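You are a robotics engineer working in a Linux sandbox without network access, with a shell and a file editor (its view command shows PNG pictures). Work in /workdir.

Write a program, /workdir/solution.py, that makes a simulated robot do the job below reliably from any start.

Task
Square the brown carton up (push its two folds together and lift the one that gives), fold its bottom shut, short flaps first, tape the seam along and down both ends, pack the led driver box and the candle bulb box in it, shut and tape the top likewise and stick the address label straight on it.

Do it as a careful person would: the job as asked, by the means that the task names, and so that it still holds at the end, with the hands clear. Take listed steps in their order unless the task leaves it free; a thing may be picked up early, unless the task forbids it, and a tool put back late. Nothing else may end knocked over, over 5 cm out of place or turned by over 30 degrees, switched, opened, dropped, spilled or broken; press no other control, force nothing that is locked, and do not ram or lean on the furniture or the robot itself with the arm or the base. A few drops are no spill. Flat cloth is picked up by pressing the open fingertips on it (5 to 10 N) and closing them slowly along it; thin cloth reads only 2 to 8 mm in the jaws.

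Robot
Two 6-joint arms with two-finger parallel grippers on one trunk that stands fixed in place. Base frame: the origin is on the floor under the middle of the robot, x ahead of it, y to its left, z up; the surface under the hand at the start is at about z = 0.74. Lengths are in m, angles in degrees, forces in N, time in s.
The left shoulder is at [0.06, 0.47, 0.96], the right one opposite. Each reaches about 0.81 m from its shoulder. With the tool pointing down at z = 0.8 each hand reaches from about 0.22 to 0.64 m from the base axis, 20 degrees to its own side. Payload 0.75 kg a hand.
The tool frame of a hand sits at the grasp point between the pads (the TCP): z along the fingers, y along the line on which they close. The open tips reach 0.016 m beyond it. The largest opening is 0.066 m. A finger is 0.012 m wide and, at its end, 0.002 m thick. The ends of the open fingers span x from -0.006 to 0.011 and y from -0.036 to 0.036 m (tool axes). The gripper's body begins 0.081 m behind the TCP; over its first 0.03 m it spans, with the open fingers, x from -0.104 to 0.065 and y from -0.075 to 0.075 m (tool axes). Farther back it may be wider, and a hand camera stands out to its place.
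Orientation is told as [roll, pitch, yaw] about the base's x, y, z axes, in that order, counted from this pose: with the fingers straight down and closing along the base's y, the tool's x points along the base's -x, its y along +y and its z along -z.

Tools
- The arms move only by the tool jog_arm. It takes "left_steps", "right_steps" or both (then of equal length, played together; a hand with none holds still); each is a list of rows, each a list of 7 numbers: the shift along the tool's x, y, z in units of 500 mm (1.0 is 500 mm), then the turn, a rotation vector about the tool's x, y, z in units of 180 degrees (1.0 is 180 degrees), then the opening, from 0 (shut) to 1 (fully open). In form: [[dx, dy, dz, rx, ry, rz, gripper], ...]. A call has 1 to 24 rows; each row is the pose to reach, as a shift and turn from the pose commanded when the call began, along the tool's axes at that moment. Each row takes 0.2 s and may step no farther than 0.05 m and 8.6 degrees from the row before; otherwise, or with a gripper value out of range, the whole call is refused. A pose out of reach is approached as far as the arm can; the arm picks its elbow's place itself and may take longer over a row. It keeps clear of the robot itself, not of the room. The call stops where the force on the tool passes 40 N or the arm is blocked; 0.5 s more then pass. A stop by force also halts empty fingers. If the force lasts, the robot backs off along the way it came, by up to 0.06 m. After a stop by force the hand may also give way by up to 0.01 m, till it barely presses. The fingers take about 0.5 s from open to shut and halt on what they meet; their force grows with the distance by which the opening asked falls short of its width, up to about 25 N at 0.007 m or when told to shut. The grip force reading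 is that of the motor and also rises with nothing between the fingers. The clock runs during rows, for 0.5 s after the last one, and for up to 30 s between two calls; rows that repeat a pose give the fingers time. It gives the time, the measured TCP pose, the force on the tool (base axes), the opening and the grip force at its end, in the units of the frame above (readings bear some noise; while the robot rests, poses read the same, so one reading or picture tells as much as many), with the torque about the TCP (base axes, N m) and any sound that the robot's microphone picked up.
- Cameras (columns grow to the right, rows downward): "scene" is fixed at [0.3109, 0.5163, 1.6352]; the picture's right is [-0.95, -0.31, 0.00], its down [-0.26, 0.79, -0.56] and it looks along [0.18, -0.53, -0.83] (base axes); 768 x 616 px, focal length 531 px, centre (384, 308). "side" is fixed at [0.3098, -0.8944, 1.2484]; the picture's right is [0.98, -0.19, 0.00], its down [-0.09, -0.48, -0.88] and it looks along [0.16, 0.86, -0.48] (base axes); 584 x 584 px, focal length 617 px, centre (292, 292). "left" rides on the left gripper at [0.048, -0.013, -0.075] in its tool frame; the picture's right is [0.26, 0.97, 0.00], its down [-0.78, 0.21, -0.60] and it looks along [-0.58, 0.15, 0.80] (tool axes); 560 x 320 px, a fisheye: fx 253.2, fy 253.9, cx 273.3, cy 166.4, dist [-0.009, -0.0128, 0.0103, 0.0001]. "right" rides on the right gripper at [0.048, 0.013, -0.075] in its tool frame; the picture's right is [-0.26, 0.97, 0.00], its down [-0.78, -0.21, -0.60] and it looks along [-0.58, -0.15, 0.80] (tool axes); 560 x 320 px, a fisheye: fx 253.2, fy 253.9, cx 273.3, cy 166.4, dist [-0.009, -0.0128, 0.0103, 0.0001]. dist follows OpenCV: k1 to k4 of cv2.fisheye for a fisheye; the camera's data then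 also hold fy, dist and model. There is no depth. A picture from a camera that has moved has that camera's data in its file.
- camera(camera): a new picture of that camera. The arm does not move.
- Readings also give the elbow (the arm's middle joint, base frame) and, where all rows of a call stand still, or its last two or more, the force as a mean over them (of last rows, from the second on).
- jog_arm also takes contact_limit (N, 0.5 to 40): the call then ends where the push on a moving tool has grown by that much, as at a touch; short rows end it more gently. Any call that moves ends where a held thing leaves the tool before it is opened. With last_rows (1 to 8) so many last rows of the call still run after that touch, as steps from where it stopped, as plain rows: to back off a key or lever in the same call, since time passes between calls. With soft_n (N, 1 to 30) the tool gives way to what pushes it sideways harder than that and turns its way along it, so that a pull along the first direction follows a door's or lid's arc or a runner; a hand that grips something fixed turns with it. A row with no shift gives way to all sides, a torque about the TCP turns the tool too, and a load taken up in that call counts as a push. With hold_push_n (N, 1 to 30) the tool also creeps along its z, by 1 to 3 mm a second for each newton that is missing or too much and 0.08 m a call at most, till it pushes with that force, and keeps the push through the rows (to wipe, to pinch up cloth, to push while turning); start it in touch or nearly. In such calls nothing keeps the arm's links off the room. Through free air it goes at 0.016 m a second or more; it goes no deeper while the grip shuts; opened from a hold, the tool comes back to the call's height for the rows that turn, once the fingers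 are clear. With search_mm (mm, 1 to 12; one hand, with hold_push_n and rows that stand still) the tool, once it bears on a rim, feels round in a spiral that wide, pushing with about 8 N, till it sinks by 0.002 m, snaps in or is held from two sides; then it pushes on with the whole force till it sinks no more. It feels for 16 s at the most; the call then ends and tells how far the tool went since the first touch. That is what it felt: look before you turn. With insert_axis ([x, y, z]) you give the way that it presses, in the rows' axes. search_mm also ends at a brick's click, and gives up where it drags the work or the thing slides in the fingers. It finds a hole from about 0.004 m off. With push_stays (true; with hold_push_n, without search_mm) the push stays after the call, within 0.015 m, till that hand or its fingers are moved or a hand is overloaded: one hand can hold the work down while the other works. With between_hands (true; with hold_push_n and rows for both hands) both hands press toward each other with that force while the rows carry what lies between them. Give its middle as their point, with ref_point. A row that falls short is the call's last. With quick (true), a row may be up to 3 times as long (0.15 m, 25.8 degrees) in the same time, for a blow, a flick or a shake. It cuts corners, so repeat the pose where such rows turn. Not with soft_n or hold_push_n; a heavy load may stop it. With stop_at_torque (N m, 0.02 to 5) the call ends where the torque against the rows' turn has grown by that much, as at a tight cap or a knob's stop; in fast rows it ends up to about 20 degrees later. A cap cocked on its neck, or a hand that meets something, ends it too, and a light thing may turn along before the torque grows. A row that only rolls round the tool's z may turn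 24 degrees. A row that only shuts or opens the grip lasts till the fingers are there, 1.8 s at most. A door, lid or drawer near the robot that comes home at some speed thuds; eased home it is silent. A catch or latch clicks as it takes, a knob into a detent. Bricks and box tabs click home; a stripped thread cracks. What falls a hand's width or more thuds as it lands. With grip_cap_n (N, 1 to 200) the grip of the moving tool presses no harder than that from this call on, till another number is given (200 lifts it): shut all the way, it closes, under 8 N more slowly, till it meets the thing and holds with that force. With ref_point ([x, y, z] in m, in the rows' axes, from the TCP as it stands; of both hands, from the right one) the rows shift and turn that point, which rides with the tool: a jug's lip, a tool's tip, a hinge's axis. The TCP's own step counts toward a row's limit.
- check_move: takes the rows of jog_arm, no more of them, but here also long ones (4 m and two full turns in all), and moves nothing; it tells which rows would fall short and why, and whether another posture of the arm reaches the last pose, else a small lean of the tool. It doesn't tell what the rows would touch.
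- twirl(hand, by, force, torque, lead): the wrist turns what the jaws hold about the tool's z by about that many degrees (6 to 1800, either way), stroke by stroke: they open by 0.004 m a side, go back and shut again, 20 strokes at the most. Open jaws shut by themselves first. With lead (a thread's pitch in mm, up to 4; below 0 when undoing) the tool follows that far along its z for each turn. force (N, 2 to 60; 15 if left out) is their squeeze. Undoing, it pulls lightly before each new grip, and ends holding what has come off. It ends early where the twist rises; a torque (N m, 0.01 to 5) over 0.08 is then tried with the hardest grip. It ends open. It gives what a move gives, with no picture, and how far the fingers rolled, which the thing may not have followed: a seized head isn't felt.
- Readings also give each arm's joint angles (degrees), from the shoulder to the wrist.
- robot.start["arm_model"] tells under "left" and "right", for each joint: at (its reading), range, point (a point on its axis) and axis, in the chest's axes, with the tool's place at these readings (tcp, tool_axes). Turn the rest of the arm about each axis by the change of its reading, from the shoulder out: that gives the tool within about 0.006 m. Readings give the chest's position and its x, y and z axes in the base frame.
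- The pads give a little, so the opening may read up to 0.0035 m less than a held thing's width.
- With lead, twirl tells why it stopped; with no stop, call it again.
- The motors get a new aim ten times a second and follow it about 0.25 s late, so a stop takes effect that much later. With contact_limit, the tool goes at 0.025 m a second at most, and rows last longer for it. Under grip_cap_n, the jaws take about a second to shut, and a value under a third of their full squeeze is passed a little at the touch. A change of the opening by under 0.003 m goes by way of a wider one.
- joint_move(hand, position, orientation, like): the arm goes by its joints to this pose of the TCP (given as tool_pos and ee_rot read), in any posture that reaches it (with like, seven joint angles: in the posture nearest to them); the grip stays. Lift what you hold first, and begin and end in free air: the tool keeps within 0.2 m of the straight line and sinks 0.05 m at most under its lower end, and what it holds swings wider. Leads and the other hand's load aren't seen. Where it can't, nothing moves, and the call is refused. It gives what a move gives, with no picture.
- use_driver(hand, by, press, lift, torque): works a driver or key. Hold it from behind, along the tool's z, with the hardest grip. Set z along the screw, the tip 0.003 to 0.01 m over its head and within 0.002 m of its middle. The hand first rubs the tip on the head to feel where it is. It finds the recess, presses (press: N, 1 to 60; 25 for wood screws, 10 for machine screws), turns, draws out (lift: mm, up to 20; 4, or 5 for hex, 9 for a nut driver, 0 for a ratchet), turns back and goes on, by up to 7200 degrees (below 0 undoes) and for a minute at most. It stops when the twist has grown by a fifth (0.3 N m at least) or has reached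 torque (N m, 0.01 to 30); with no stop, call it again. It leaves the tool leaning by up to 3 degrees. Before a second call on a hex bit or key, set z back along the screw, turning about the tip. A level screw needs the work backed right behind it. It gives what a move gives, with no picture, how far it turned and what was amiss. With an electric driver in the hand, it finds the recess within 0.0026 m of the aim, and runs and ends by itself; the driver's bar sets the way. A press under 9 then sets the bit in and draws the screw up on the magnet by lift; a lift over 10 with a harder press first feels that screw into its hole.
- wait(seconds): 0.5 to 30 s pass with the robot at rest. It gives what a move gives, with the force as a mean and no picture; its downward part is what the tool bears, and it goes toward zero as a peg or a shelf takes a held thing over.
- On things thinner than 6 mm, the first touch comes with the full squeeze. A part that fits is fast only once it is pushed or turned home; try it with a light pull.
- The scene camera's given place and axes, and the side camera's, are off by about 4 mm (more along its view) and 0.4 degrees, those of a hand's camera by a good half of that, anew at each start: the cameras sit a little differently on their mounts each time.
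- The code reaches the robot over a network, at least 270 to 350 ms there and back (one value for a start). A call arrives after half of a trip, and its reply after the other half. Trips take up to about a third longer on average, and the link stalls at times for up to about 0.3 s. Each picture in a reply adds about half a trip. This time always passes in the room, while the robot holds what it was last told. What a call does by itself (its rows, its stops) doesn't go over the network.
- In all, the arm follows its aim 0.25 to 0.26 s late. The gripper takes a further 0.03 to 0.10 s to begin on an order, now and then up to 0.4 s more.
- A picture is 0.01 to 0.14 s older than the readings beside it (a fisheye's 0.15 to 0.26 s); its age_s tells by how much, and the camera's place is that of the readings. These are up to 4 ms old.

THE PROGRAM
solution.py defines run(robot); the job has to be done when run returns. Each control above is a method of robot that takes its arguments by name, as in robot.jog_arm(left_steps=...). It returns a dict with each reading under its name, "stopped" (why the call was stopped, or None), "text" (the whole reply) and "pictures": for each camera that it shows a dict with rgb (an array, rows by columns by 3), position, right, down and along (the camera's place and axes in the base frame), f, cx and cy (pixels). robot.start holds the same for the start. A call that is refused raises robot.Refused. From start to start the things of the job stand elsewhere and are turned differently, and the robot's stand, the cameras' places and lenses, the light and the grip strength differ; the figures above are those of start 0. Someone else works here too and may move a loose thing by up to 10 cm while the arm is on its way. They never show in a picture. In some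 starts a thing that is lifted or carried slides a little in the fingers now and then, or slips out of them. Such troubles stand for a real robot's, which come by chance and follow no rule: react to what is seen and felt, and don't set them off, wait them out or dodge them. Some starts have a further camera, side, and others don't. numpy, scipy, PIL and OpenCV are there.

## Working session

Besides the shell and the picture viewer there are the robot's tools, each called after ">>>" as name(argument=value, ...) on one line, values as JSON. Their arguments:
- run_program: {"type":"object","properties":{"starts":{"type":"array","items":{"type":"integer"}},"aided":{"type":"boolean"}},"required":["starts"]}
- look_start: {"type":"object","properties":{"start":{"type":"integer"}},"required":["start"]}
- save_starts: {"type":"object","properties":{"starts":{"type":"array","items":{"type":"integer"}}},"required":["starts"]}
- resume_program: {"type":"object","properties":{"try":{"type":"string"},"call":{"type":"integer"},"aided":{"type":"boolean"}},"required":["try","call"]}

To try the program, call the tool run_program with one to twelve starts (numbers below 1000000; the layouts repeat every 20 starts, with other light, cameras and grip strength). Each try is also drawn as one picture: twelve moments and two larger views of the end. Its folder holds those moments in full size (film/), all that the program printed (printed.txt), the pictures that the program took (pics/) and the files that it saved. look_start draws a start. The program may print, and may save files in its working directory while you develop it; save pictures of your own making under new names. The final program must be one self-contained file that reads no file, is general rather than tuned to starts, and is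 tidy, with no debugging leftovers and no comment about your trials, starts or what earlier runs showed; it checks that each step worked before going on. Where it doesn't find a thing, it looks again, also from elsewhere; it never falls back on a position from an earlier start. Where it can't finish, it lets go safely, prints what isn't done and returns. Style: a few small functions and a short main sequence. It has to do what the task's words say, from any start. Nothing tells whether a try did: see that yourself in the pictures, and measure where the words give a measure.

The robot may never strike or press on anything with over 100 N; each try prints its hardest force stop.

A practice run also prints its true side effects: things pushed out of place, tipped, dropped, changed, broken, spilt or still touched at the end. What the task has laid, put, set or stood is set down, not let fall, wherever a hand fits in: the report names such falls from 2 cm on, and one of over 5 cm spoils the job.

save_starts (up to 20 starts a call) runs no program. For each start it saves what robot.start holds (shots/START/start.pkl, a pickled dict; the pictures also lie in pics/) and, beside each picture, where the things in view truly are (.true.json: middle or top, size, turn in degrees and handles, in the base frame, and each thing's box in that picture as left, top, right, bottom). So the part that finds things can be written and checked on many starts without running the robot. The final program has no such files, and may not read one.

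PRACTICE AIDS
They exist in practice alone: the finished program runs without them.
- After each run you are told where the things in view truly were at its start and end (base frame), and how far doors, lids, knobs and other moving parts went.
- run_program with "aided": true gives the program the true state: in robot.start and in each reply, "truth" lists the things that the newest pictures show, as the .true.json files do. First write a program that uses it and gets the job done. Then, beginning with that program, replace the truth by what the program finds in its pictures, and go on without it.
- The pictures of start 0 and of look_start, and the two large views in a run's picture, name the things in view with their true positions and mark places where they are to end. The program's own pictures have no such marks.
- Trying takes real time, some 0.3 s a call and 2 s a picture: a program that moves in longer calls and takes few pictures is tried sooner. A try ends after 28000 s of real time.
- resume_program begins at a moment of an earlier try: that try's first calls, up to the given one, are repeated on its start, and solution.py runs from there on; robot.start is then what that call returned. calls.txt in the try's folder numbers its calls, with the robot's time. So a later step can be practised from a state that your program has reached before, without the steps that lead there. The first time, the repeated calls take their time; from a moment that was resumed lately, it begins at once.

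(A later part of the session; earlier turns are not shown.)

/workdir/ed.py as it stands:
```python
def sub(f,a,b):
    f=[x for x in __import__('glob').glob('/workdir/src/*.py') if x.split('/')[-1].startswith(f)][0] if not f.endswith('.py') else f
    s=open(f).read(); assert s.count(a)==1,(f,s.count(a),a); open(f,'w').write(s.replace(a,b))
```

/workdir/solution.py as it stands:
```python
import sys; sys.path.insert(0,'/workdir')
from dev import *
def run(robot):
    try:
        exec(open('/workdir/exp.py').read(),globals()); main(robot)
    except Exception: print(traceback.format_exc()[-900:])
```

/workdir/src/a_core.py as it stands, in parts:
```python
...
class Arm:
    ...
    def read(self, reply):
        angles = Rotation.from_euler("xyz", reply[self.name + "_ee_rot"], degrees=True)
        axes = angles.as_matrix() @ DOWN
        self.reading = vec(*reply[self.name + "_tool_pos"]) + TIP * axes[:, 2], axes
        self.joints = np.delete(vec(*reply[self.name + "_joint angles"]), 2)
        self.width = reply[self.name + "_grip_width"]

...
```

```bash
cd /workdir && python3 an40.py 089 2>&1 | cut -c1-200 | head -60
```

```text
24 265 g25 187,9(5/6) 201,9(0/3) 226,16(-0/0) 224,-14(-1/-2) 220,-20(-6/-4) 219,-18(-6/-3) 220,-31(-7/-5) 219,-45(-6/-5)
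24 471 g25 194,9(5/8) 205,9(0/3) 230,16(-1/0) 227,-11(-0/-2) 221,-21(-6/-4) 221,-18(-7/-4) 221,-29(-7/-6) 220,-42(-7/-6)
29 279 g33 190,10(2/4) 202,9(1/2) 228,17(0/0) 228,-13(-0/-2) 219,-16(-2/-3) 220,-14(-3/-3) 220,-26(-4/-3) 220,-40(-4/-4)
29 484 g33 191,9(2/4) 202,8(1/2) 228,18(0/0) 229,-15(-0/-2) 221,-19(-3/-3) 221,-16(-3/-2) 221,-28(-4/-3) 220,-46(-4/-3)
32 292 g30 189,10(4/4) 201,10(2/2) 233,13(0/0) 231,-16(0/-2) 219,-20(-3/-4) 219,-12(-4/-4) 219,-22(-4/-6) 220,-42(-5/-6)
32 555 g29 190,9(4/4) 201,8(2/2) 233,13(-0/0) 232,-17(0/-2) 220,-20(-2/-3) 221,-18(-5/-4) 222,-25(-5/-6) 222,-38(-6/-8)
32 637 g29 198,8(4/6) 216,0(-0/3) 236,13(-0/0) 232,-14(0/-2) 220,-18(-3/-4) 221,-13(-6/-6) 220,-18(-5/-8) 221,-37(-6/-8)
34 285 g24 186,9(5/6) 197,10(3/3) 231,9(-1/0) 227,-18(-1/-2) 219,-29(-6/-4) 220,-23(-7/-5) 220,-33(-7/-6) 220,-50(-7/-6)
34 489 g24 185,9(5/6) 197,9(1/3) 228,13(-0/0) 224,-15(-0/-2) 219,-23(-4/-4) 221,-23(-7/-3) 219,-31(-6/-5) 220,-49(-6/-5)
40 252 g28 192,8(3/5) 199,9(2/2) 231,15(-0/0) 226,-13(1/-2) 219,-17(-2/-4) 220,-16(-4/-4) 219,-30(-5/-4) 220,-44(-5/-6)
40 456 g28 193,9(4/6) 203,9(2/3) 232,17(0/0) 227,-13(0/-2) 220,-13(-2/-4) 220,-13(-3/-3) 220,-26(-3/-3) 220,-39(-3/-4)
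41 269 g33 192,8(2/4) 200,10(2/2) 230,14(0/0) 229,-15(0/-1) 220,-18(-3/-3) 219,-12(-2/-3) 220,-29(-3/-3) 220,-46(-3/-3)
41 510 g33 193,9(2/4) 203,8(2/2) 232,13(0/0) 229,-15(1/-1) 220,-20(-2/-2) 220,-15(-3/-2) 221,-29(-3/-3) 220,-45(-3/-3)
43 283 g22 186,10(5/6) 196,10(3/3) 231,11(-1/0) 228,-15(-1/-2) 220,-24(-6/-4) 219,-19(-7/-5) 219,-28(-7/-7) 219,-45(-8/-7)
43 488 g22 190,9(6/7) 204,8(1/3) 231,13(-1/0) 227,-15(-1/-2) 220,-25(-6/-4) 220,-19(-7/-5) 221,-30(-7/-6) 220,-46(-7/-6)
47 286 g33 191,9(2/4) 200,9(2/2) 230,14(-0/0) 228,-17(-0/-1) 220,-19(-2/-2) 221,-17(-3/-2) 220,-31(-4/-2) 220,-45(-5/-4)
47 522 g33 197,8(2/5) 209,8(1/2) 233,15(-0/0) 231,-16(-1/-2) 220,-17(-3/-4) 221,-12(-3/-4) 221,-26(-4/-4) 220,-41(-3/-4)
55 255 g29 189,10(3/6) 201,9(1/2) 230,15(-1/0) 225,-12(-0/-2) 219,-13(-3/-4) 220,-14(-5/-2) 219,-28(-5/-4) 219,-39(-5/-4)
55 460 g29 189,9(2/4) 198,9(1/2) 227,14(-1/0) 226,-12(-0/-2) 221,-19(-4/-4) 220,-19(-4/-1) 221,-31(-4/-2) 220,-46(-4/-2)
56 240 g21 188,10(5/6) 198,10(2/3) 228,15(-0/0) 226,-15(-1/-2) 220,-27(-7/-4) 220,-21(-8/-5) 219,-31(-8/-6) 220,-49(-9/-6)
56 472 g21 189,9(4/6) 202,8(1/3) 231,14(-1/0) 228,-17(-1/-2) 220,-24(-7/-4) 220,-18(-7/-5) 220,-31(-7/-5) 219,-46(-7/-5)
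57 291 g28 190,9(3/4) 202,9(2/2) 230,13(0/0) 230,-16(1/-1) 219,-21(-3/-3) 219,-16(-4/-3) 219,-29(-5/-5) 220,-45(-6/-6)
57 496 g28 192,9(5/6) 202,9(3/3) 232,15(1/0) 228,-13(1/-2) 220,-15(-3/-4) 220,-14(-3/-4) 221,-26(-4/-4) 221,-44(-4/-4)
59 258 g33 191,9(2/4) 201,9(2/2) 228,14(0/0) 228,-17(1/-1) 220,-13(-1/-2) 221,-17(-3/-2) 220,-26(-3/-3) 220,-44(-4/-4)
59 464 g33 194,8(2/4) 203,8(1/2) 230,16(1/0) 228,-15(0/-1) 220,-16(-2/-3) 220,-11(-3/-3) 220,-26(-3/-3) 220,-41(-3/-4)
```

```bash
cd /workdir && cat src/b1_vision.py src/b2_things.py
```

```text
# ---------------------------------------------------------------- pictures

TABLE_COLOUR = vec(130, 158, 164)
COLOURS = {
    "table": lambda h, s, v: (h > 160) & (h < 204) & (s > 0.09) & (s < 0.45) & (v > 0.15),
    "card": lambda h, s, v: (h > 10) & (h < 62) & (s > 0.1) & (v > 0.12) & ((h < 42) | (s < 0.33)),
    "lit card": lambda h, s, v: (h > 10) & (h < 62) & (s > 0.08) & (v > 0.45) & ((h < 42) | (s < 0.33)),
    "orange": lambda h, s, v: (h > 12) & (h < 45) & (s > 0.5) & (v > 0.15),
    "yellow": lambda h, s, v: (h > 42) & (h < 75) & (s > np.where(v > 0.7, 0.17, 0.3)) & (v > 0.25),
    "blue": lambda h, s, v: (h > 204) & (h < 238) & (s > np.where(v > 0.6, 0.17, 0.36)) & (v > 0.22),
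    "white": lambda h, s, v: (s < np.where((h > 120) & (h < 204), 0.08, 0.17)) & (v > 0.65),
    "grey": lambda h, s, v: (h > 204) & (h < 320) & (s < 0.36) & (v < 0.6),
}
GLOSSY = "yellow", "blue"
# What the open fingers hide in the left hand's picture, in pixels; the right hand's is its mirror image.
FINGERS = np.array([[(209, 88), (0, 92), (0, 320), (132, 320)], [(347, 126), (560, 212), (560, 320), (372, 320)]])
# Spreads points evenly round a face with four corners.
AROUND = np.array([np.interp(np.arange(0, 4, 0.1), range(5), np.r_[row, row[0]]) for row in np.eye(4)]).T
GRID = np.moveaxis(np.mgrid[0.15:0.9:0.01, -0.7:0.6:0.01, :1], 0, 3)[:, :, 0]


class Picture:
    """A picture from a hand's camera, with its colour cast taken out."""

    def __init__(self, arm, data):
        self.arm, self.joints = arm, arm.joints
        self.focal, self.middle, self.dist = vec(data["f"], data["fy"]), vec(data["cx"], data["cy"]), data["dist"]
        tip, axes = arm.forward(arm.joints)
        self.mount = axes.T @ (data["position"] - tip), axes.T @ np.c_[data["right"], data["down"], data["along"]]
        rgb = cv2.GaussianBlur(np.float32(data["rgb"]), (0, 0), 0.8)
        r, g, b = np.moveaxis(rgb, 2, 0)
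        table = rgb[(r < 0.93 * g) & (b > 0.9 * g) & (b < 1.16 * g) & (g > 70)]
        gain = TABLE_COLOUR / np.median(table, 0) if len(table) > 2000 else np.ones(3)
        self.rgb = np.float32(np.minimum(rgb * gain / gain.min(), 255))
        self.hsv = np.moveaxis(cv2.cvtColor(self.rgb / 255, cv2.COLOR_RGB2HSV), 2, 0)
        self.free = np.ones(r.shape, np.float32)
        cv2.fillPoly(self.free, np.int32((FINGERS - (280, 0)) * (arm.side, 1) + (280, 0)), 0)
        self.maps = {}

    def project(self, points):
        errors = self.arm.errors
        tip, axes = self.arm.forward(self.joints + errors[:6])
        seen = (points - tip - axes @ (self.mount[0] + errors[6:9] / 1000)) @ (axes @ rot(errors[9:]) @ self.mount[1])
        off = np.linalg.norm(seen[..., :2], axis=-1, keepdims=True) + 1e-9
        angle = np.arctan2(off, seen[..., 2:])
        stretch = np.polyval([*self.dist[::-1], 1], np.minimum(angle ** 2, 2))
        return self.middle - 0.5 + self.focal * seen[..., :2] / off * angle * stretch

    def evidence(self, colour):
        """A map that is 1 on the colour, -1 on the bare table, and in between where it may be hidden."""
        if colour not in self.maps:
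            kinds = [COLOURS[name](*self.hsv) for name in (colour, "white", "table", "grey")]
            glare = 0.6 if colour in GLOSSY else 0
            self.maps[colour] = np.float32(np.select(kinds, [1, glare, -1, -0.4]) * self.free)
        return self.maps[colour]

    def cover(self, faces, rim=0):
        """A map that is 1 where the faces would show and -1 in a rim round them."""
        mask = np.zeros_like(self.free)
        outlines = np.int32(4 * self.project(AROUND[::2] @ faces))
        if rim:
            cv2.polylines(mask, outlines, True, -1, 2 * rim, shift=2)
        for outline in outlines:
            cv2.fillPoly(mask, [outline], 1, shift=2)
        return mask

    def outline(self, colour, faces, reach):
        """Looks for the faces' outline: which of their points lie on it, and its place and normal there."""
        pixels = self.project(AROUND @ faces)
        step = (np.roll(pixels, -1, 1) - pixels).reshape(-1, 2)
        length = np.linalg.norm(step, axis=1)
        pixels, normal = pixels.reshape(-1, 2), step[:, ::-1] * (1, -1) / (length[:, None] + 1e-9)
        mask = cv2.morphologyEx(self.cover(faces), cv2.MORPH_CLOSE, np.ones((7, 7), np.uint8))
        outward = np.round(sample(mask, pixels - 2.5 * normal) - sample(mask, pixels + 2.5 * normal))
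        stride = np.ceil(4 / (length + 0.1))
        nth = np.arange(len(pixels)) % 10
        index = np.flatnonzero((outward != 0) & (nth > 0) & (nth % stride == stride // 2))
        normal = normal[index] * outward[index, None]
        offsets = np.arange(-reach - 3, reach + 3.1, 0.5)
        lines = pixels[index, None] + offsets[:, None] * normal[:, None]
        change = np.linalg.norm([gaussian_filter1d(sample(self.rgb[..., c], lines), 1.2, order=1) for c in range(3)],
                                axis=0)[:, 6:-6]
        evidence, free = sample(self.evidence(colour), lines), sample(self.free, lines) > 0.99
        fall = np.maximum(evidence[:, :-12] - evidence[:, 12:], 0) * free[:, :-12] * free[:, 12:]
        best = np.argmax(change * fall * (1 - 0.5 * (offsets[6:-6] / reach) ** 2), axis=1)
        peak = change ** 2 * (np.abs(np.arange(change.shape[1]) - best[:, None]) <= 3)
        place = peak @ offsets[6:-6] / (peak.sum(1) + 1e-9)
        visible = free[:, len(offsets) // 2]
        place[(change * fall)[np.arange(len(index)), best] < 2.5] = np.nan
        return index[visible], (pixels[index] + place[:, None] * normal)[visible], normal[visible]


def sample(image, pixels):
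    return map_coordinates(image, [pixels[..., 1], pixels[..., 0]], order=1)


# ---------------------------------------------------------------- fitting shapes to pictures

def on_table(pose):
    """The origin and the axes of a shape from its x and y in mm and its yaw."""
    return vec(*pose[:2] / 1000, TABLE), rot(Z, pose[2])


# A pose is three numbers that place reads, and the shape's own angles, which are expected within spread
# of the values given. parts takes those and gives {colour: faces}. A search begins at each of the starts.
Shape = namedtuple("Shape", "name parts angles spread starts place",
                   defaults=((), (), np.arange(0, 360, 24)[:, None], on_table))


def placed(shape, pose):
    origin, axes = shape.place(pose)
    return {colour: origin + faces @ axes.T for colour, faces in shape.parts(*pose[3:]).items()}


def match(pictures, shape, pose):
    """How well the shape covers its colours, with the table round it."""
    return sum(np.vdot(picture.cover(faces, 4), picture.evidence(colour))
               for colour, faces in placed(shape, pose).items() for picture in pictures)


def coloured(pictures, shape, pose):
    """Whether the shape shows its colours: 1 if it does, less if they are scant."""
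    seen = np.concatenate([picture.evidence(colour)[picture.cover(faces) * picture.free > 0]
                           for colour, faces in placed(shape, pose).items() for picture in pictures])
    return np.clip(min(5 * np.sum(seen == 1), 1.8 * np.sum(seen)) / max(len(seen), 300), 0, 1)


def climb(pictures, shape, pose, sizes):
    """Shifts the pose in steps of those sizes for as long as it matches better."""
    best = match(pictures, shape, pose)
    steps = block_diag(2 * rot(Z, pose[2])[:2, :2].T, np.diag([1, *np.ones(len(shape.angles)) * 0.6]))[:4]
    start = pose
    for size, step in product(sizes, (*steps, *-steps)):
        while np.abs(pose + size * step - start)[2:].max() < 25:
            score = match(pictures, shape, pose + size * step)
            if score <= best:
                break
            best, pose = score, pose + size * step
    return best, pose


def search(pictures, shape):
    """The likeliest rough poses of the shape, wherever it is on the table."""
    colour, faces = next(iter(shape.parts(*shape.angles).items()))
    grid = GRID + (TABLE + faces[..., 2].mean()) * Z
    votes = sum(sample(picture.evidence(colour), picture.project(grid)) for picture in pictures)
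    size = 60 * faces[..., :2].reshape(-1, 2).std(0).mean()
    votes = gaussian_filter(votes, size) - 0.7 * gaussian_filter(votes, 2.5 * size)
    peaks = votes == maximum_filter(votes, 7)
    for spot in grid[peaks][np.argsort(-votes[peaks])[:3]]:
        found = []
        for start in shape.starts:
            shift = spot - placed(shape, vec(0, 0, *start))[colour].mean((0, 1))
            found.append(climb(pictures, shape, vec(*1000 * shift[:2], *start), (10, 6)))
        for _, pose in sorted(found, key=lambda entry: -entry[0])[:4]:
            yield climb(pictures, shape, pose, (6, 3, 3, 1.5))[1]


def adjust(pictures, shape, pose, reaches, belief):
    """Fits the pose and the arms' errors to outlines; gives the pose, its fit from 0 to 1, and the new belief."""
    def misses(values):
        for arm, errors in zip(belief.arms, values[len(pose):].reshape(-1, 12)):
            arm.errors = errors
        parts = placed(shape, values[:len(pose)])
        return np.concatenate([np.sum((picture.project((AROUND @ parts[colour]).reshape(-1, 3)[index]) - found)
                                      * normal, axis=1) for picture, colour, index, found, normal in outlines])

    values = np.concatenate([pose, *[arm.errors for arm in belief.arms]])
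    expected = np.concatenate([pose[:3], shape.angles, belief.errors])
    stiffness = np.linalg.inv(block_diag(np.diag(vec(30, 30, 15, *shape.spread) ** 2), belief.covariance))
    for reach in reaches:
        outlines = [(picture, colour, *picture.outline(colour, faces, reach))
                    for colour, faces in placed(shape, values[:len(pose)]).items() for picture in pictures]
        miss = misses(values)
        seen = ~np.isnan(miss)
        slopes = np.array([(misses(values + 0.01 * e) - miss)[seen] / 0.01 for e in np.eye(len(values))]).T
        step = np.zeros(len(values))
        for _ in range(8):
            weights = 0.15 / (1 + ((miss[seen] + slopes @ step) / (0.3 * reach)) ** 2)
            covariance = np.linalg.inv(slopes.T * weights @ slopes + stiffness)
            step = covariance @ (stiffness @ (expected - values) - slopes.T * weights @ miss[seen])
        values = values + step
    miss, n = misses(values), len(pose)
    fit = np.sum(np.abs(miss) < 2) / max(len(miss), 25) * coloured(pictures, shape, values[:n])
    return values[:n], fit, Belief(belief.arms, values[n:], covariance[n:, n:])


def refine(pictures, shape, pose, reaches=(10, 6, 4, 3)):
    """Fits the pose alone to outlines within so many pixels; gives it and its fit."""
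    return adjust(pictures, shape, pose, reaches, Belief((), (), np.eye(0)))[:2]


def recognise(pictures, shape):
    """The pose of the shape in the pictures, and how well it fits there."""
    fits = [refine(pictures, shape, pose) for pose in search(pictures, shape)]
    return max(fits, key=lambda fit: fit[1] ** 2 * match(pictures, shape, fit[0]))


# ---------------------------------------------------------------- the things of the job

Thing = namedtuple("Thing", "centre u")
Tube = namedtuple("Tube", "centre u angle")
Carton = namedtuple("Carton", "centre u flaps pictures")
# The height of the standing carton's rim, and how far its upper short and long flaps may be folded in.
INVERTED, UPRIGHT = TABLE + 0.1715, TABLE + 0.1035
FLAPS = SPREAD, OPEN, SHORTS_AJAR, SHORTS_IN, HALF_SHUT, SHUT = (0, -35), (0, 0), (50, 0), (100, 0), (95, 48), (90, 90)


def panel(a, b, across):
    return [a, b, b + across, a + across]


def prism(outline, low, high):
    """The sides and the top of an upright block or cylinder."""
    n = len(outline)
    ring = [vec(*corner, high) for corner in outline] * 2
    return np.array([panel(ring[i], ring[i + 1], (low - high) * Z) for i in range(n)]
                    + [ring[i:i + 2] + ring[i + n // 2:i + n // 2 + 2] for i in range(n // 2 if n > 4 else 1)])


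def block(x, y, length, width, low, high):
    return prism(vec(x, y) + np.array([(1, 1), (-1, 1), (-1, -1), (1, -1)]) * (length / 2, width / 2), low, high)


def disc(x, y, radius, low, high):
    return prism([vec(x, y) + radius * heading(deg)[:2] for deg in range(0, 360, 30)], low, high)


def flat_parts():
    faces = [panel(vec(-0.171, -0.05, 0.007), vec(-0.029, -0.05, 0.012), 0.1 * Y),
             panel(vec(-0.029, -0.05, 0.0125), vec(0.171, -0.05, 0.0125), 0.1 * Y)]
    for s in (1, -1):
        faces += [panel(vec(-0.167, s * 0.048, 0.007), vec(-0.029, s * 0.048, 0.012), s * 0.0705 * Y),
                  panel(vec(-0.029, s * 0.048, 0.0125), vec(0.168, s * 0.048, 0.0125), s * 0.0732 * Y)]
    return {"lit card": np.array(faces)}


def tube_parts(angle):
    up = 0.143 * vec(cos(angle), 0, sin(angle))
    ring = [corner + vec(0, -0.1205, 0.002) for corner in panel(-0.102 * X, 0.102 * X, up)] * 2
    return {"card": np.array([panel(ring[i], ring[i + 1], 0.241 * Y) for i in range(4)])}


def carton_parts(height, skew, *flaps):
    """The walls, and the near and far short flaps and the right and left long ones, folded in so far."""
    across, top = heading(90 + skew), (height - TABLE) * Z
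    faces = [panel(-0.1 * X - 0.07 * across, 0.1 * X - 0.07 * across, 0.14 * across)] if height < INVERTED else []
    for angle, (out, along) in zip(flaps, ((-X, across), (X, across), (-across, X), (across, X))):
        reach, half, lower = (0.1037, 0.0725, 0.0037) if along is across else (0.0737, 0.1025, 0)
        a, b = top + reach * out - half * along, top + reach * out + half * along
        flap = 0.072 * (Z * cos(angle) - out * sin(angle))
        faces += [panel(a, b, -top), panel(a + 0.005 * along - lower * Z, b - 0.005 * along - lower * Z, flap)]
    return {"card": np.array(faces)}


def carton_shape(height, shorts, longs):
    """The standing carton, its short and its long flaps folded in by about so much."""
    angles = 0, shorts, shorts, longs, longs
    return Shape("carton", partial(carton_parts, height), angles, (4, 10, 10, 15, 15),
                 [(yaw, *angles) for yaw in range(-115, 46, 20)])


def fixed(name, **parts):
    return Shape(name, lambda: parts)


FLAT = Shape("carton", flat_parts)
TUBE = Shape("carton", tube_parts, (60,), (40,), list(product((-105, -90, -75), (5, 30, 55, 80, 105))))
BOXES = [fixed("led driver box", blue=block(0, 0, 0.135, 0.05, 0, 0.04)),
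         fixed("candle bulb box", yellow=block(0, 0, 0.135, 0.05, 0, 0.04))]
GUN = fixed("tape gun", orange=disc(0.038, 0.01, 0.055, 0.004, 0.054),
            blue=np.r_[block(-0.087, -0.017, 0.129, 0.02, 0.014, 0.044), disc(0.038, 0.01, 0.038, 0.054, 0.054)])
LABEL = fixed("address label", white=block(0, 0, 0.076, 0.114, 0.075, 0.075)[4:],
              grey=block(0, 0.026, 0.12, 0.118, 0, 0.075))
STUCK_LABEL = fixed("address label", white=block(0, 0, 0.114, 0.076, 0.107, 0.107)[4:])
```

```bash
cd /workdir && cat src/c_carton.py; cat ed.py; cat exp.py
```

```text
# ---------------------------------------------------------------- squaring the carton up

def pair(pose):
    """The aims of the left and the right hand from pose(-1) and pose(1)."""
    return pose(-1), pose(1)


def drag_flat(rig, start, *goals):
    """Drags the flat carton with the left fingertips pressed on its middle."""
    points = [p + 0.009 * Z for p in (start, *goals)]
    axes = reach_down(rig.left, points, heading(70))
    rig.approach(rig.left, Aim(points[0] + 0.07 * Z, axes, 0), Aim(points[0] + 0.015 * Z))
    rig.go(rig.left, Aim(points[0], force=-5 * Z), *map(Aim, points[1:]), step=0.015, hold=1)
    rig.shift(rig.left, 0.07 * Z)


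def push_track(flat, corner, angle):
    """Contact points, push directions and centres while a push near a corner turns the flat carton."""
    track, centre, n = [], flat.centre, 1 + int(abs(angle) / 4)
    for i in range(n + 1):
        u = rot(Z, angle * i / n) @ flat.u
        push = corner * np.sign(angle) * left_of(u)
        track.append((centre + corner * 0.145 * u - 0.121 * push, push, centre))
        centre = centre + push * 0.08 * np.radians(abs(angle) / n)
    return track


def turning_plan(rig, flat, angle):
    """The corner to push and the shift that gives the flat carton and the hand room for the turn."""
    plans = []
    for corner in (1, -1):
        track = push_track(flat, corner, angle)
        shift = vec(max(0.43, rig.edge + 0.16), 0.24, TABLE) - (track[0][2] + track[-1][2]) / 2
        xs = [(point - 0.03 * push + shift)[0] for point, push, _ in track]
        extra = max(0.28 - min(xs), 0) - max(max(xs) - 0.63, 0)
        plans.append((abs(extra), corner, shift + extra * X))
    return min(plans)[1:]


def turn_flat(rig, flat, angle):
    """Turns the flat carton by about that angle with a push on its edge."""
    angle = np.clip(angle - 2 * np.sign(angle), -60, 60) / 1.1
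    corner, shift = turning_plan(rig, flat, angle)
    if norm(shift) > 0.03:
        drag_flat(rig, flat.centre, flat.centre + shift)
        return
    track = [(point - 0.010 * push + 0.004 * Z, push) for point, push, _ in push_track(flat, corner, angle)]
    axes = reach_down(rig.left, [point - 0.03 * push for point, push in track], heading(70))
    first, last = track[0][0] - 0.022 * track[0][1], track[-1][0] - 0.012 * track[-1][1]
    rig.approach(rig.left, Aim(first + 0.07 * Z, axes, 0), Aim(first))
    rig.go(rig.left, *[Aim(point) for point, _ in track], Aim(last), step=0.015)
    rig.shift(rig.left, 0.07 * Z)


def place_flat(rig):
    """Brings the flat carton between the hands, the fold that gives on the right."""
    goal = vec(np.clip(rig.edge + 0.1, 0.365, 0.41), 0.04, TABLE)
    for _ in range(24):
        flat = find_flat(rig, [rig.left])
        angle = wrap(-90 - yaw_of(flat.u))
        near = norm(flat.centre - goal) < 0.06
        if abs(angle) > (12 if near else 6):
            turn_flat(rig, flat, angle)
        elif norm(flat.centre - goal) > 0.02:
            drag_flat(rig, flat.centre, vec(goal[0], flat.centre[1], TABLE), goal)
        else:
            return
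    raise Trouble("the flat carton does not go to its place")


def chisel(tube):
    """The left hand as a stop at the fold that stays on the table."""
    return Aim(tube.centre - 0.101 * tube.u + 0.003 * Z, lean(tube.u, 42, -tube.u), 0)


def on_wall(tube, angle, along, out=0.0):
    """A point on the lying tube's right wall when that stands at the given angle."""
    up, normal = tube.u * cos(angle) + Z * sin(angle), tube.u * sin(angle) - Z * cos(angle)
    return tube.centre + 0.1 * tube.u + 0.0037 * Z + along * up + out * normal


def open_tube(rig, flat):
    """Pushes the two folds together and lifts the right one till the walls stand."""
    u, tube = flat.u, Tube(flat.centre - 0.07 * flat.u, flat.u, 0)
    ramp = lambda tilt: lean(-u, tilt, -left_of(u))
    stop, lift = chisel(tube), Aim(flat.centre + 0.173 * u + 0.006 * Z, ramp(32), 1)
    apart = stop._replace(tip=stop.tip - 0.013 * u), lift._replace(tip=lift.tip + 0.013 * u)
    rig.approach_both(raised_pair(apart, 0.1), raised_pair(apart, 0.012))
    rig.both([aim._replace(tip=aim.tip - 0.003 * Z, force=-2 * Z) for aim in apart], hold=2)
    stop = stop._replace(tip=at_height(stop.tip, rig.left.measured()[0][2] + 0.0015))
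    low = at_height(lift.tip, rig.right.measured()[0][2] - 0.002)
    squeeze = lambda force, tip, tilt=32: (stop._replace(force=force * u), Aim(tip, ramp(tilt), 1, -force * u))
    rig.both(squeeze(3, low), step=0.006, hold=1)
    rig.both(squeeze(5, low + 0.017 * Z), step=0.006, hold=1)
    rig.both(squeeze(12, low + 0.017 * Z), hold=2)
    arc = [(17, 0.141, 8, 35), (37, 0.138, 5, 40), (57, 0.134, 4, 45), (77, 0.129, 4, 50), (86, 0.129, 3, 50)]
    arc += [(70, 0.131, 0, 48), (50, 0.135, 0, 45), (30, 0.138, 0, 45)]
    rig.both(*[squeeze(force, on_wall(tube, angle, r), tilt) for angle, r, force, tilt in arc], step=0.012)
    rig.both(*[[Aim(arm.aim().tip - 0.05 * arm.side * u + up * Z, force=NONE) for arm in rig.arms] for up in (0.01, 0.15)])


def hook(tube, angle, force=NONE):
    """The right hand with one finger behind the right wall and the other over the top wall."""
    axes = lean(-tube.u, np.interp(angle, [37, 90], [60, 32]), Z - tube.u)
    return Aim(on_wall(tube, angle, 0.128, 0.007) + 0.015 * axes[:, 1], axes, 0.45, force)


def set_creases(rig, tube):
    """Bends the walls past square, so far that they spring back to square."""
    u, stop, start = tube.u, chisel(tube), hook(tube, tube.angle)
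    apart = stop._replace(tip=stop.tip - 0.013 * u), start._replace(tip=start.tip + 0.04 * u)
    rig.approach_both(raised_pair(apart, 0.12), raised_pair(apart, 0.012))
    rig.go(rig.left, Aim(apart[0].tip - 0.003 * Z, force=-2 * Z), hold=2)
    rig.go(rig.left, Aim(at_height(stop.tip, rig.left.measured()[0][2] + 0.0015), force=NONE), step=0.006)
    rig.go(rig.right, start, *[hook(tube, a, -3 * u) for a in np.linspace(tube.angle, 90, 6)], step=0.012)
    rig.go(rig.right, Aim(rig.right.aim().tip - 0.004 * Z, force=-3 * u - 8 * Z), hold=1)
    top = lambda a: Aim(on_wall(tube, a, 0.14) - 0.058 * u + 0.003 * Z, lean(u, 38, -u), 0,
                        -np.interp(a, [90, 130], [10, 5]) * Z)
    aside = rig.left.aim().tip - 0.04 * u
    rig.go(rig.left, Aim(aside + 0.01 * Z, force=NONE), Aim(at_height(aside, TABLE + 0.185)),
           raised(top(90), 0.035), raised(top(90), 0.008))
    rig.go(rig.left, top(90), hold=1)
    rig.go(rig.right, Aim(rig.right.aim().tip + 0.015 * Z + 0.01 * u, force=NONE),
           Aim(rig.right.aim().tip + 0.06 * Z + 0.1 * u))
    rig.go(rig.left, *map(top, np.linspace(90, 140, 7)), step=0.012, hold=2)
    rig.go(rig.left, *[raised(top(a), 0.004) for a in np.linspace(140, 100, 4)], step=0.015)
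    rig.shift(rig.left, 0.06 * Z)


def square_up(rig):
    """Makes a square tube of the flat carton, and returns it."""
    for _ in range(5):
        tube = find_tube(rig)
        if abs(tube.angle - 90) < 12:
            return tube
        if tube.angle > 20:
            set_creases(rig, tube)
        else:
            open_tube(rig, find_flat(rig, rig.arms))
    raise Trouble("the carton does not stay square")


def clamp(centre, axis, half, pitch, roll=0, force=0):
    """Both hands on opposite walls; axis points to the right hand, roll turns about it."""
    return pair(lambda s: Aim(centre + s * half * axis, rot(axis, roll) @ facing(-s * axis, pitch),
                              0.75, -s * force * axis))


def check_clamp(rig, width):
    gap = norm(rig.left.measured()[0] - rig.right.measured()[0])
    expect(-0.013 < gap - width < 0.021, "the carton is not between the hands")


def taping_place(rig):
    """Where the standing carton is taped, and the direction of its seam there."""
    x = np.clip(rig.edge + 0.095, 0.35, 0.405)
    return vec(x, 0.15 - 0.5 * x, TABLE), heading(13 - 100 * x)


def packing_place(rig):
    """Where it is packed: far enough out for the hands to keep off the robot."""
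    place, u = taping_place(rig)
    return vec(max(place[0], 0.37), place[1] + 0.03, TABLE), rot(Z, -4) @ u


def stand_up(rig):
    """Squares the lying tube up and stands it on its top flaps."""
    tube = square_up(rig)
    centre = on_wall(tube, tube.angle, 0.07) - 0.1 * tube.u
    place = vec(taping_place(rig)[0][0] + 0.015, 0.02, TABLE + 0.121)
    across = unit(tube.u + 0.004 * (90 - tube.angle) * Z)    # so that the squeeze rights the walls
    wide = clamp(centre - 0.012 * tube.u, tube.u, 0.137, 35)    # the right hand is to touch first
    carry = [clamp(at_height(centre, TABLE + 0.155), tube.u, 0.104, 15, 0, 8),
             clamp(place + 0.034 * Z, -Y, 0.104, 0, -90, 8)]
    rig.approach_both(raised_pair(wide, 0.12), wide, then=carry)
    rig.both(clamp(centre - 0.006 * tube.u, across, 0.104, 35, 0, 8), step=0.01, hold=2)
    check_clamp(rig, 0.207)
    rig.both(*carry, step=0.02, turn=5)
    rig.both(clamp(place, -Y, 0.104, 0, -90, 8), step=0.01, hold=1)
    rig.both(clamp(place, -Y, 0.13, 0, -90), step=0.01)
    rig.both(clamp(place + 0.13 * Z, -Y, 0.18, 20, -45))


# ---------------------------------------------------------------- folding the flaps

def straddle(carton, s, inside, height, tilt, grip=1.0, force=NONE):
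    """A hand across the end wall at s: its inner fingertip so far inside it and above its hinge."""
    u = carton.u
    axes = rot(u, 8) @ lean(-s * u, tilt, -u)
    finger = carton.centre + s * (0.1 - inside) * u + (height - 0.002) * Z
    return Aim(finger - s * 0.033 * grip * axes[:, 1], axes, grip, force)


def on_short(carton, s, angle):
    """The inner finger on the short flap at s, which is folded in by that angle."""
    up, push = vec(sin(angle), cos(angle)), vec(cos(angle), -sin(angle))
    inside, height = 0.04 * up - 0.004 * push
    force = 3 * (-s * carton.u * push[0] + Z * push[1])
    return straddle(carton, s, inside, height, np.interp(angle, [0, 90], [25, 5]), force=force)


def deep(carton, s, grip=1.0, force=NONE):
    """A hand with the end wall at s midway between its fingers."""
    return straddle(carton, s, 0.033 * grip, -0.02, 0, grip, force)


def push_shorts(rig, carton, then=()):
    """Folds both short flaps in from outside and dips the inner fingers into the carton."""
    ready = pair(lambda s: straddle(carton, s, -0.04, 0.048, 25))
    rig.approach_both(raised_pair(ready, 0.07), ready, then=then)
    rig.both(*[pair(lambda s: on_short(carton, s, a)) for a in range(0, 91, 15)], step=0.012)
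    rig.both(pair(lambda s: deep(carton, s, 1, 2 * s * carton.u - 3.5 * Z)), step=0.008, hold=1)


def fold_bottom_shorts(rig):
    """Creases the short flaps against the walls and, holding it by them, turns the carton for taping."""
    carton = find_carton(rig, INVERTED, OPEN)
    place, u = taping_place(rig)
    turn = wrap(yaw_of(u) - yaw_of(carton.u))
    way = [carton._replace(centre=carton.centre + t * at_height(place - carton.centre, 0) + 0.008 * Z,
                           u=rot(Z, t * turn) @ carton.u) for t in np.linspace(0, 1, 7)]
    goal = way[-1]._replace(centre=way[-1].centre - 0.008 * Z)
    carry = [pair(lambda s: deep(c, s, 0)) for c in way + [goal]]
    push_shorts(rig, carton, carry)
    rig.both(pair(lambda s: deep(carton, s, 0)), hold=3)
    expect(all(0.002 < arm.width < 0.012 for arm in rig.arms), "the short flaps are not pinched")
    rig.both(*carry, step=0.015, turn=4, hold=1)
    rig.both(pair(lambda s: deep(goal, s)), hold=1)
    rig.both(pair(lambda s: straddle(goal, s, 0.025, 0.01, 0)), step=0.015)
    rig.shift(rig.arms, 0.085 * Z)


def on_long(carton, s, angle, out=0.007, press=1.0, radius=0.055):
    """A hand on the long flap on its side s, which is folded in by that angle."""
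    inward = s * left_of(carton.u)
    up, push = inward * sin(angle) + Z * cos(angle), inward * cos(angle) - Z * sin(angle)
    tip = carton.centre - 0.07 * inward + radius * up - out * push
    force = press * 0.0066 * (0.42 * max(angle, 0) + 5) / radius * push
    axes = facing(inward, np.interp(angle, [0, 90], [25, 40])) if s < 0 else lean(inward, 40, left_of(inward))
    return Aim(tip, axes, 0.7, force)


def fold_bottom_longs(rig):
    """Creases both long flaps at once; they spring half open again."""
    carton = find_carton(rig, INVERTED, SHORTS_IN)
    ready = pair(lambda s: on_long(carton, s, 0, 0.025, 0))
    fold = [pair(lambda s: on_long(carton, s, a)) for a in range(0, 91, 15)]
    rig.approach_both(raised_pair(ready, 0.06), ready, then=fold)
    rig.both(*fold, step=0.012, hold=1)
    rig.both(pair(lambda s: on_long(carton, s, 40, 0.015, 0)), raised_pair(ready, 0.06))
def sub(f,a,b):
    f=[x for x in __import__('glob').glob('/workdir/src/*.py') if x.split('/')[-1].startswith(f)][0] if not f.endswith('.py') else f
    s=open(f).read(); assert s.count(a)==1,(f,s.count(a),a); open(f,'w').write(s.replace(a,b))
def main(robot):
    rig=start(robot); HELD[0]=('hold',)
    steps(rig)
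```

```bash
cd /workdir && cp -r src src_089 && python3 - <<'E'
from ed import sub
sub('g','''def withdraw(rig):
    """Puts back what the right hand carries, lets go and draws both hands back."""
    for _ in range(3):
        with suppress(Trouble):
            if rig.put_back and rig.right.width > 0.01:
''','''def still_holds(rig):
    """Whether something is in the right hand's jaws, once they have had the time to shut."""
    rig.go(rig.right, Aim(force=NONE), hold=4)
    return rig.right.width > 0.01


def withdraw(rig):
    """Puts back what the right hand carries, lets go and draws both hands back."""
    for _ in range(3):
        with suppress(Trouble):
            if rig.put_back and still_holds(rig):
''')
E
cat > build.sh <<'E'
#!/bin/sh
cat src/*.py > solution.py && python3 -c "import solution" && wc -l solution.py && md5sum solution.py
E
chmod +x build.sh; ./build.sh; python3 - <<'E'
import ast,re,collections
s=open('/workdir/solution.py').read(); t=ast.parse(s)
names=[n.name for n in ast.walk(t) if isinstance(n,(ast.FunctionDef,ast.ClassDef))]
names+=[x.id for n in t.body if isinstance(n,ast.Assign) for tg in n.targets for x in ast.walk(tg) if isinstance(x,ast.Name)]
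names+=[a.asname or a.name for n in t.body if isinstance(n,(ast.Import,ast.ImportFrom)) for a in n.names]
for n in names:
    if len(re.findall(r'\b'+n+r'\b',s))<2: print('unused',n)
print([k for k,v in collections.Counter(n.name for n in t.body if isinstance(n,ast.FunctionDef)).items() if v>1])
print(max(map(len,s.split('\n'))), sum(len(l)>120 for l in s.split('\n')))
print(sorted([(n.end_lineno-n.lineno+1,n.name) for n in ast.walk(t) if isinstance(n,ast.FunctionDef)])[-8:])
E
grep -n -i -E 'truth|open\(|pickle|print' solution.py
```

```text
1661 solution.py
878f3fbdb56a93abeb15d586763434d0  solution.py
unused SHORTS_AJAR
[]
129 8
[(16, 'stand_up'), (17, 'lay_label'), (17, 'turn_over'), (18, 'open_tube'), (20, 'send'), (20, 'set_creases'), (24, 'outline'), (27, 'adjust')]
1617:        print(f"{name}: {trouble}")
1658:            print("Not done:", ", ".join(name for name, *_ in STEPS[i:]))
```

>>> run_program(starts=[100,101,102,103,104,105,106,107,108,109,110,111], aided=false)

```text
start 100: the program ran to its end; ended at 1449 s after 548 calls; force stops 0; side effects: none; picture: runs/090_start100/film.png
truly, at the start (base frame, m): brown carton middle [0.434, 0.126, 0.742], turned 52.0 degrees; led driver box middle [0.457, -0.406, 0.76], turned 112.0 degrees; brown carton inside top [0.469, 0.098, 0.813], turned 52.0 degrees; candle bulb box middle [0.475, -0.092, 0.76], turned 158.0 degrees; address label middle [0.588, -0.224, 0.815], turned -106.0 degrees; brown carton left wall middle [0.416, 0.102, 0.748], turned to 2.0 degrees (shut 90.0, open 0.0); brown carton left top flap middle [0.351, 0.153, 0.748], turned to 0.0 degrees (shut 90.0, open 0.0); brown carton front top flap middle [0.367, 0.179, 0.742], turned to 0.0 degrees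 (shut 90.0, open 0.0); brown carton left bottom flap middle [0.481, 0.051, 0.748], turned to 0.0 degrees (shut 90.0, open 0.0); brown carton front bottom flap middle [0.502, 0.072, 0.742], turned to 0.0 degrees (shut 90.0, open 0.0); brown carton back wall middle [0.521, 0.235, 0.751], turned to 178.0 degrees (shut 90.0, open 0.0); brown carton back top flap middle [0.453, 0.289, 0.751], turned to 0.0 degrees (shut 90.0, open 0.0); brown carton back bottom flap middle [0.589, 0.182, 0.751], turned to 0.0 degrees (shut 90.0, open 0.0); brown carton right wall middle [0.54, 0.259, 0.744], turned to 2.0 degrees (shut 90.0, open 0.0); brown carton right top flap middle [0.475, 0.31, 0.744], turned to -0.0 degrees (shut 90.0, open 0.0); brown carton right bottom flap middle [0.604, 0.208, 0.744], turned to -0.0 degrees (shut 90.0, open 0.0)
truly, at the end (base frame, m): brown carton middle [0.418, 0.058, 0.792], turned -159.0 degrees; led driver box middle [0.434, 0.098, 0.767], turned -156.0 degrees; brown carton inside top [0.393, 0.125, 0.748], turned -159.0 degrees; candle bulb box middle [0.403, 0.162, 0.767], turned -158.0 degrees; address label middle [0.387, 0.12, 0.845], turned -68.0 degrees; brown carton back top flap middle [0.374, 0.156, 0.843], turned to 90.2 degrees (shut 90.0, open 0.0); brown carton back wall middle [0.361, 0.189, 0.792], turned to 92.8 degrees (shut 90.0, open 0.0); brown carton left top flap middle [0.452, 0.146, 0.839], turned to 89.9 degrees (shut 90.0, open 0.0); brown carton right top flap middle [0.327, 0.101, 0.837], turned to 94.1 degrees (shut 90.0, open 0.0); red banana plug middle [0.569, -0.561, 0.746], turned 0.0 degrees; brown carton front top flap middle [0.406, 0.091, 0.843], turned to 90.3 degrees (shut 90.0, open 0.0);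 brown carton left wall middle [0.485, 0.16, 0.792], turned to 87.2 degrees (shut 90.0, open 0.0); brown carton back bottom flap middle [0.374, 0.156, 0.742], turned to 90.0 degrees (shut 90.0, open 0.0)
truly, parts that move: brown carton left wall turns from 90 (shut) to 0 (open) degrees: 2 at the start, 2 to 135 on the way, 87.2 at the end; brown carton left top flap turns from 90 (shut) to 0 (open) degrees: 0 at the start, 0 to 100.3 on the way, 89.9 at the end; brown carton front top flap turns from 90 (shut) to 0 (open) degrees: 0 at the start, -71.6 to 90.4 on the way, 90.3 at the end; brown carton left bottom flap turns from 90 (shut) to 0 (open) degrees: 0 at the start, 0 to 172 on the way, 89.8 at the end; brown carton front bottom flap turns from 90 (shut) to 0 (open) degrees: 0 at the start, -2.2 to 91 on the way, 90 at the end; brown carton back wall turns from 90 (shut) to 0 (open) degrees: 178 at the start, 45 to 178 on the way, 92.8 at the end; brown carton back top flap turns from 90 (shut) to 0 (open) degrees: 0 at the start, -69.1 to 90.5 on the way, 90.2 at the end; brown carton back bottom flap turns from 90 (shut) to 0 (open) degrees: 0 at the start, 0 to 91 on the way, 90 at the end

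start 101: the program ran to its end; ended at 1446 s after 565 calls; force stops 0; side effects: none; picture: runs/090_start101/film.png
truly, at the start (base frame, m): brown carton middle [0.372, 0.15, 0.742], turned 44.0 degrees; led driver box middle [0.319, -0.298, 0.76], turned -125.0 degrees; brown carton inside top [0.403, 0.118, 0.813], turned 44.0 degrees; candle bulb box middle [0.474, -0.255, 0.76], turned 111.0 degrees; address label middle [0.612, -0.301, 0.815], turned -93.0 degrees; brown carton left wall middle [0.351, 0.129, 0.748], turned to 2.0 degrees (shut 90.0, open 0.0); brown carton left bottom flap middle [0.408, 0.07, 0.748], turned to 0.0 degrees (shut 90.0, open 0.0); brown carton left top flap middle [0.293, 0.189, 0.748], turned to 0.0 degrees (shut 90.0, open 0.0); brown carton front bottom flap middle [0.432, 0.088, 0.742], turned to 0.0 degrees (shut 90.0, open 0.0); brown carton front top flap middle [0.313, 0.213, 0.742], turned to 0.0 degrees (shut 90.0, open 0.0); brown carton back wall middle [0.473, 0.247, 0.751], turned to 178.0 degrees (shut 90.0, open 0.0); label feeder middle [0.638, -0.302, 0.777], turned -93.0 degrees; brown carton back bottom flap middle [0.533, 0.185, 0.751], turned to 0.0 degrees (shut 90.0, open 0.0); brown carton back top flap middle [0.413, 0.309, 0.751], turned to 0.0 degrees (shut 90.0, open 0.0); red banana plug middle [0.469, -0.611, 0.746], turned 0.0 degrees; red banana plug middle [0.511, -0.611, 0.746], turned 0.0 degrees
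truly, at the end (base frame, m): brown carton middle [0.377, 0.054, 0.792], turned -161.0 degrees; led driver box middle [0.389, 0.096, 0.767], turned 19.0 degrees; brown carton inside top [0.353, 0.122, 0.748], turned -161.0 degrees; candle bulb box middle [0.366, 0.164, 0.767], turned -161.0 degrees; address label middle [0.349, 0.119, 0.845], turned -72.0 degrees; brown carton back top flap middle [0.335, 0.154, 0.843], turned to 90.2 degrees (shut 90.0, open 0.0); brown carton back wall middle [0.323, 0.188, 0.792], turned to 92.8 degrees (shut 90.0, open 0.0); red banana plug middle [0.469, -0.611, 0.746], turned 0.0 degrees; brown carton left top flap middle [0.413, 0.141, 0.839], turned to 89.9 degrees (shut 90.0, open 0.0); red banana plug middle [0.511, -0.611, 0.746], turned 0.0 degrees; brown carton right top flap middle [0.287, 0.101, 0.836], turned to 94.4 degrees (shut 90.0, open 0.0); brown carton left wall middle [0.446, 0.155, 0.792], turned to 87.2 degrees (shut 90.0, open 0.0); brown carton front top flap middle [0.365, 0.088, 0.843], turned to 90.2 degrees (shut 90.0, open 0.0); brown carton back bottom flap middle [0.335, 0.154, 0.742], turned to 90.0 degrees (shut 90.0, open 0.0)
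truly, parts that move: brown carton left wall turns from 90 (shut) to 0 (open) degrees: 2 at the start, 2 to 135 on the way, 87.2 at the end; brown carton left bottom flap turns from 90 (shut) to 0 (open) degrees: 0 at the start, 0 to 172 on the way, 89.8 at the end; brown carton left top flap turns from 90 (shut) to 0 (open) degrees: 0 at the start, 0 to 99 on the way, 89.9 at the end; brown carton front bottom flap turns from 90 (shut) to 0 (open) degrees: 0 at the start, -7.8 to 90.9 on the way, 90 at the end; brown carton front top flap turns from 90 (shut) to 0 (open) degrees: 0 at the start, -68.3 to 90.4 on the way, 90.2 at the end; brown carton back wall turns from 90 (shut) to 0 (open) degrees: 178 at the start, 45 to 178 on the way, 92.8 at the end; brown carton back bottom flap turns from 90 (shut) to 0 (open) degrees: 0 at the start, 0 to 90.7 on the way, 90 at the end; brown carton back top flap turns from 90 (shut) to 0 (open) degrees: 0 at the start, -67.7 to 90.5 on the way, 90.2 at the end

start 102: the program ran to its end; ended at 1585 s after 615 calls; force stops 0; side effects: none; picture: runs/090_start102/film.png
truly, at the start (base frame, m): brown carton middle [0.513, 0.084, 0.742], turned -155.0 degrees; led driver box middle [0.365, -0.377, 0.76], turned 51.0 degrees; brown carton inside top [0.494, 0.124, 0.813], turned -155.0 degrees; candle bulb box middle [0.402, -0.179, 0.76], turned -106.0 degrees; address label middle [0.527, -0.281, 0.815], turned -105.0 degrees; label feeder middle [0.552, -0.288, 0.777], turned -105.0 degrees; brown carton right bottom flap middle [0.324, 0.087, 0.744], turned to -0.0 degrees (shut 90.0, open 0.0); brown carton back bottom flap middle [0.349, 0.103, 0.751], turned to 0.0 degrees (shut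 90.0, open 0.0); brown carton right wall middle [0.358, 0.012, 0.744], turned to 2.0 degrees (shut 90.0, open 0.0); brown carton back wall middle [0.386, 0.025, 0.751], turned to 178.0 degrees (shut 90.0, open 0.0); brown carton right top flap middle [0.393, -0.062, 0.744], turned to -0.0 degrees (shut 90.0, open 0.0); brown carton back top flap middle [0.422, -0.053, 0.751], turned to 0.0 degrees (shut 90.0, open 0.0); brown carton front bottom flap middle [0.476, 0.162, 0.742], turned to 0.0 degrees (shut 90.0, open 0.0); brown carton left bottom flap middle [0.505, 0.171, 0.748], turned to 0.0 degrees (shut 90.0, open 0.0); brown carton left wall middle [0.54, 0.097, 0.748], turned to 2.0 degrees (shut 90.0, open 0.0); brown carton front top flap middle [0.549, 0.006, 0.742], turned to 0.0 degrees (shut 90.0, open 0.0)
truly, at the end (base frame, m): brown carton middle [0.381, 0.057, 0.792], turned -159.0 degrees; led driver box middle [0.395, 0.097, 0.767], turned -157.0 degrees; brown carton inside top [0.356, 0.124, 0.748], turned -159.0 degrees; candle bulb box middle [0.368, 0.166, 0.767], turned 21.0 degrees; address label middle [0.352, 0.118, 0.845], turned -69.0 degrees; brown carton back top flap middle [0.337, 0.156, 0.843], turned to 90.2 degrees (shut 90.0, open 0.0); brown carton back wall middle [0.324, 0.189, 0.792], turned to 92.8 degrees (shut 90.0, open 0.0); brown carton left top flap middle [0.415, 0.145, 0.839], turned to 89.9 degrees (shut 90.0, open 0.0); label feeder middle [0.552, -0.288, 0.777], turned -105.0 degrees; brown carton right top flap middle [0.29, 0.101, 0.837], turned to 93.3 degrees (shut 90.0, open 0.0); brown carton left wall middle [0.448, 0.16, 0.792], turned to 87.2 degrees (shut 90.0, open 0.0); brown carton front top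 flap middle [0.369, 0.091, 0.843], turned to 90.2 degrees (shut 90.0, open 0.0); red banana plug middle [0.519, -0.661, 0.746], turned 0.0 degrees; brown carton back bottom flap middle [0.337, 0.156, 0.742], turned to 90.0 degrees (shut 90.0, open 0.0)
truly, parts that move: brown carton right bottom flap turns from 90 (shut) to 0 (open) degrees: -0 at the start, -0 to 172 on the way, 89.7 at the end; brown carton back bottom flap turns from 90 (shut) to 0 (open) degrees: 0 at the start, 0 to 90.8 on the way, 90 at the end; brown carton right wall turns from 90 (shut) to 0 (open) degrees: 2 at the start, 2 to 135 on the way, 87.2 at the end; brown carton back wall turns from 90 (shut) to 0 (open) degrees: 178 at the start, 45 to 178 on the way, 92.8 at the end; brown carton right top flap turns from 90 (shut) to 0 (open) degrees: -0 at the start, -0 to 172 on the way, 93.3 at the end; brown carton back top flap turns from 90 (shut) to 0 (open) degrees: 0 at the start, -71.1 to 90.4 on the way, 90.2 at the end; brown carton front bottom flap turns from 90 (shut) to 0 (open) degrees: 0 at the start, -5.4 to 91 on the way, 90 at the end; brown carton left bottom flap turns from 90 (shut) to 0 (open) degrees: 0 at the start, 0 to 172 on the way, 89.8 at the end
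pack the candle bulb box: the candle bulb box is not in the carton
pack the candle bulb box: the candle bulb box is not to be seen as it should be
pack the candle bulb box: the candle bulb box is not in the carton
pack the candle bulb box: the candle bulb box is not to be seen as it should be

start 103: the program ran to its end; ended at 1447 s after 551 calls; force stops 0; side effects: none; picture: runs/090_start103/film.png
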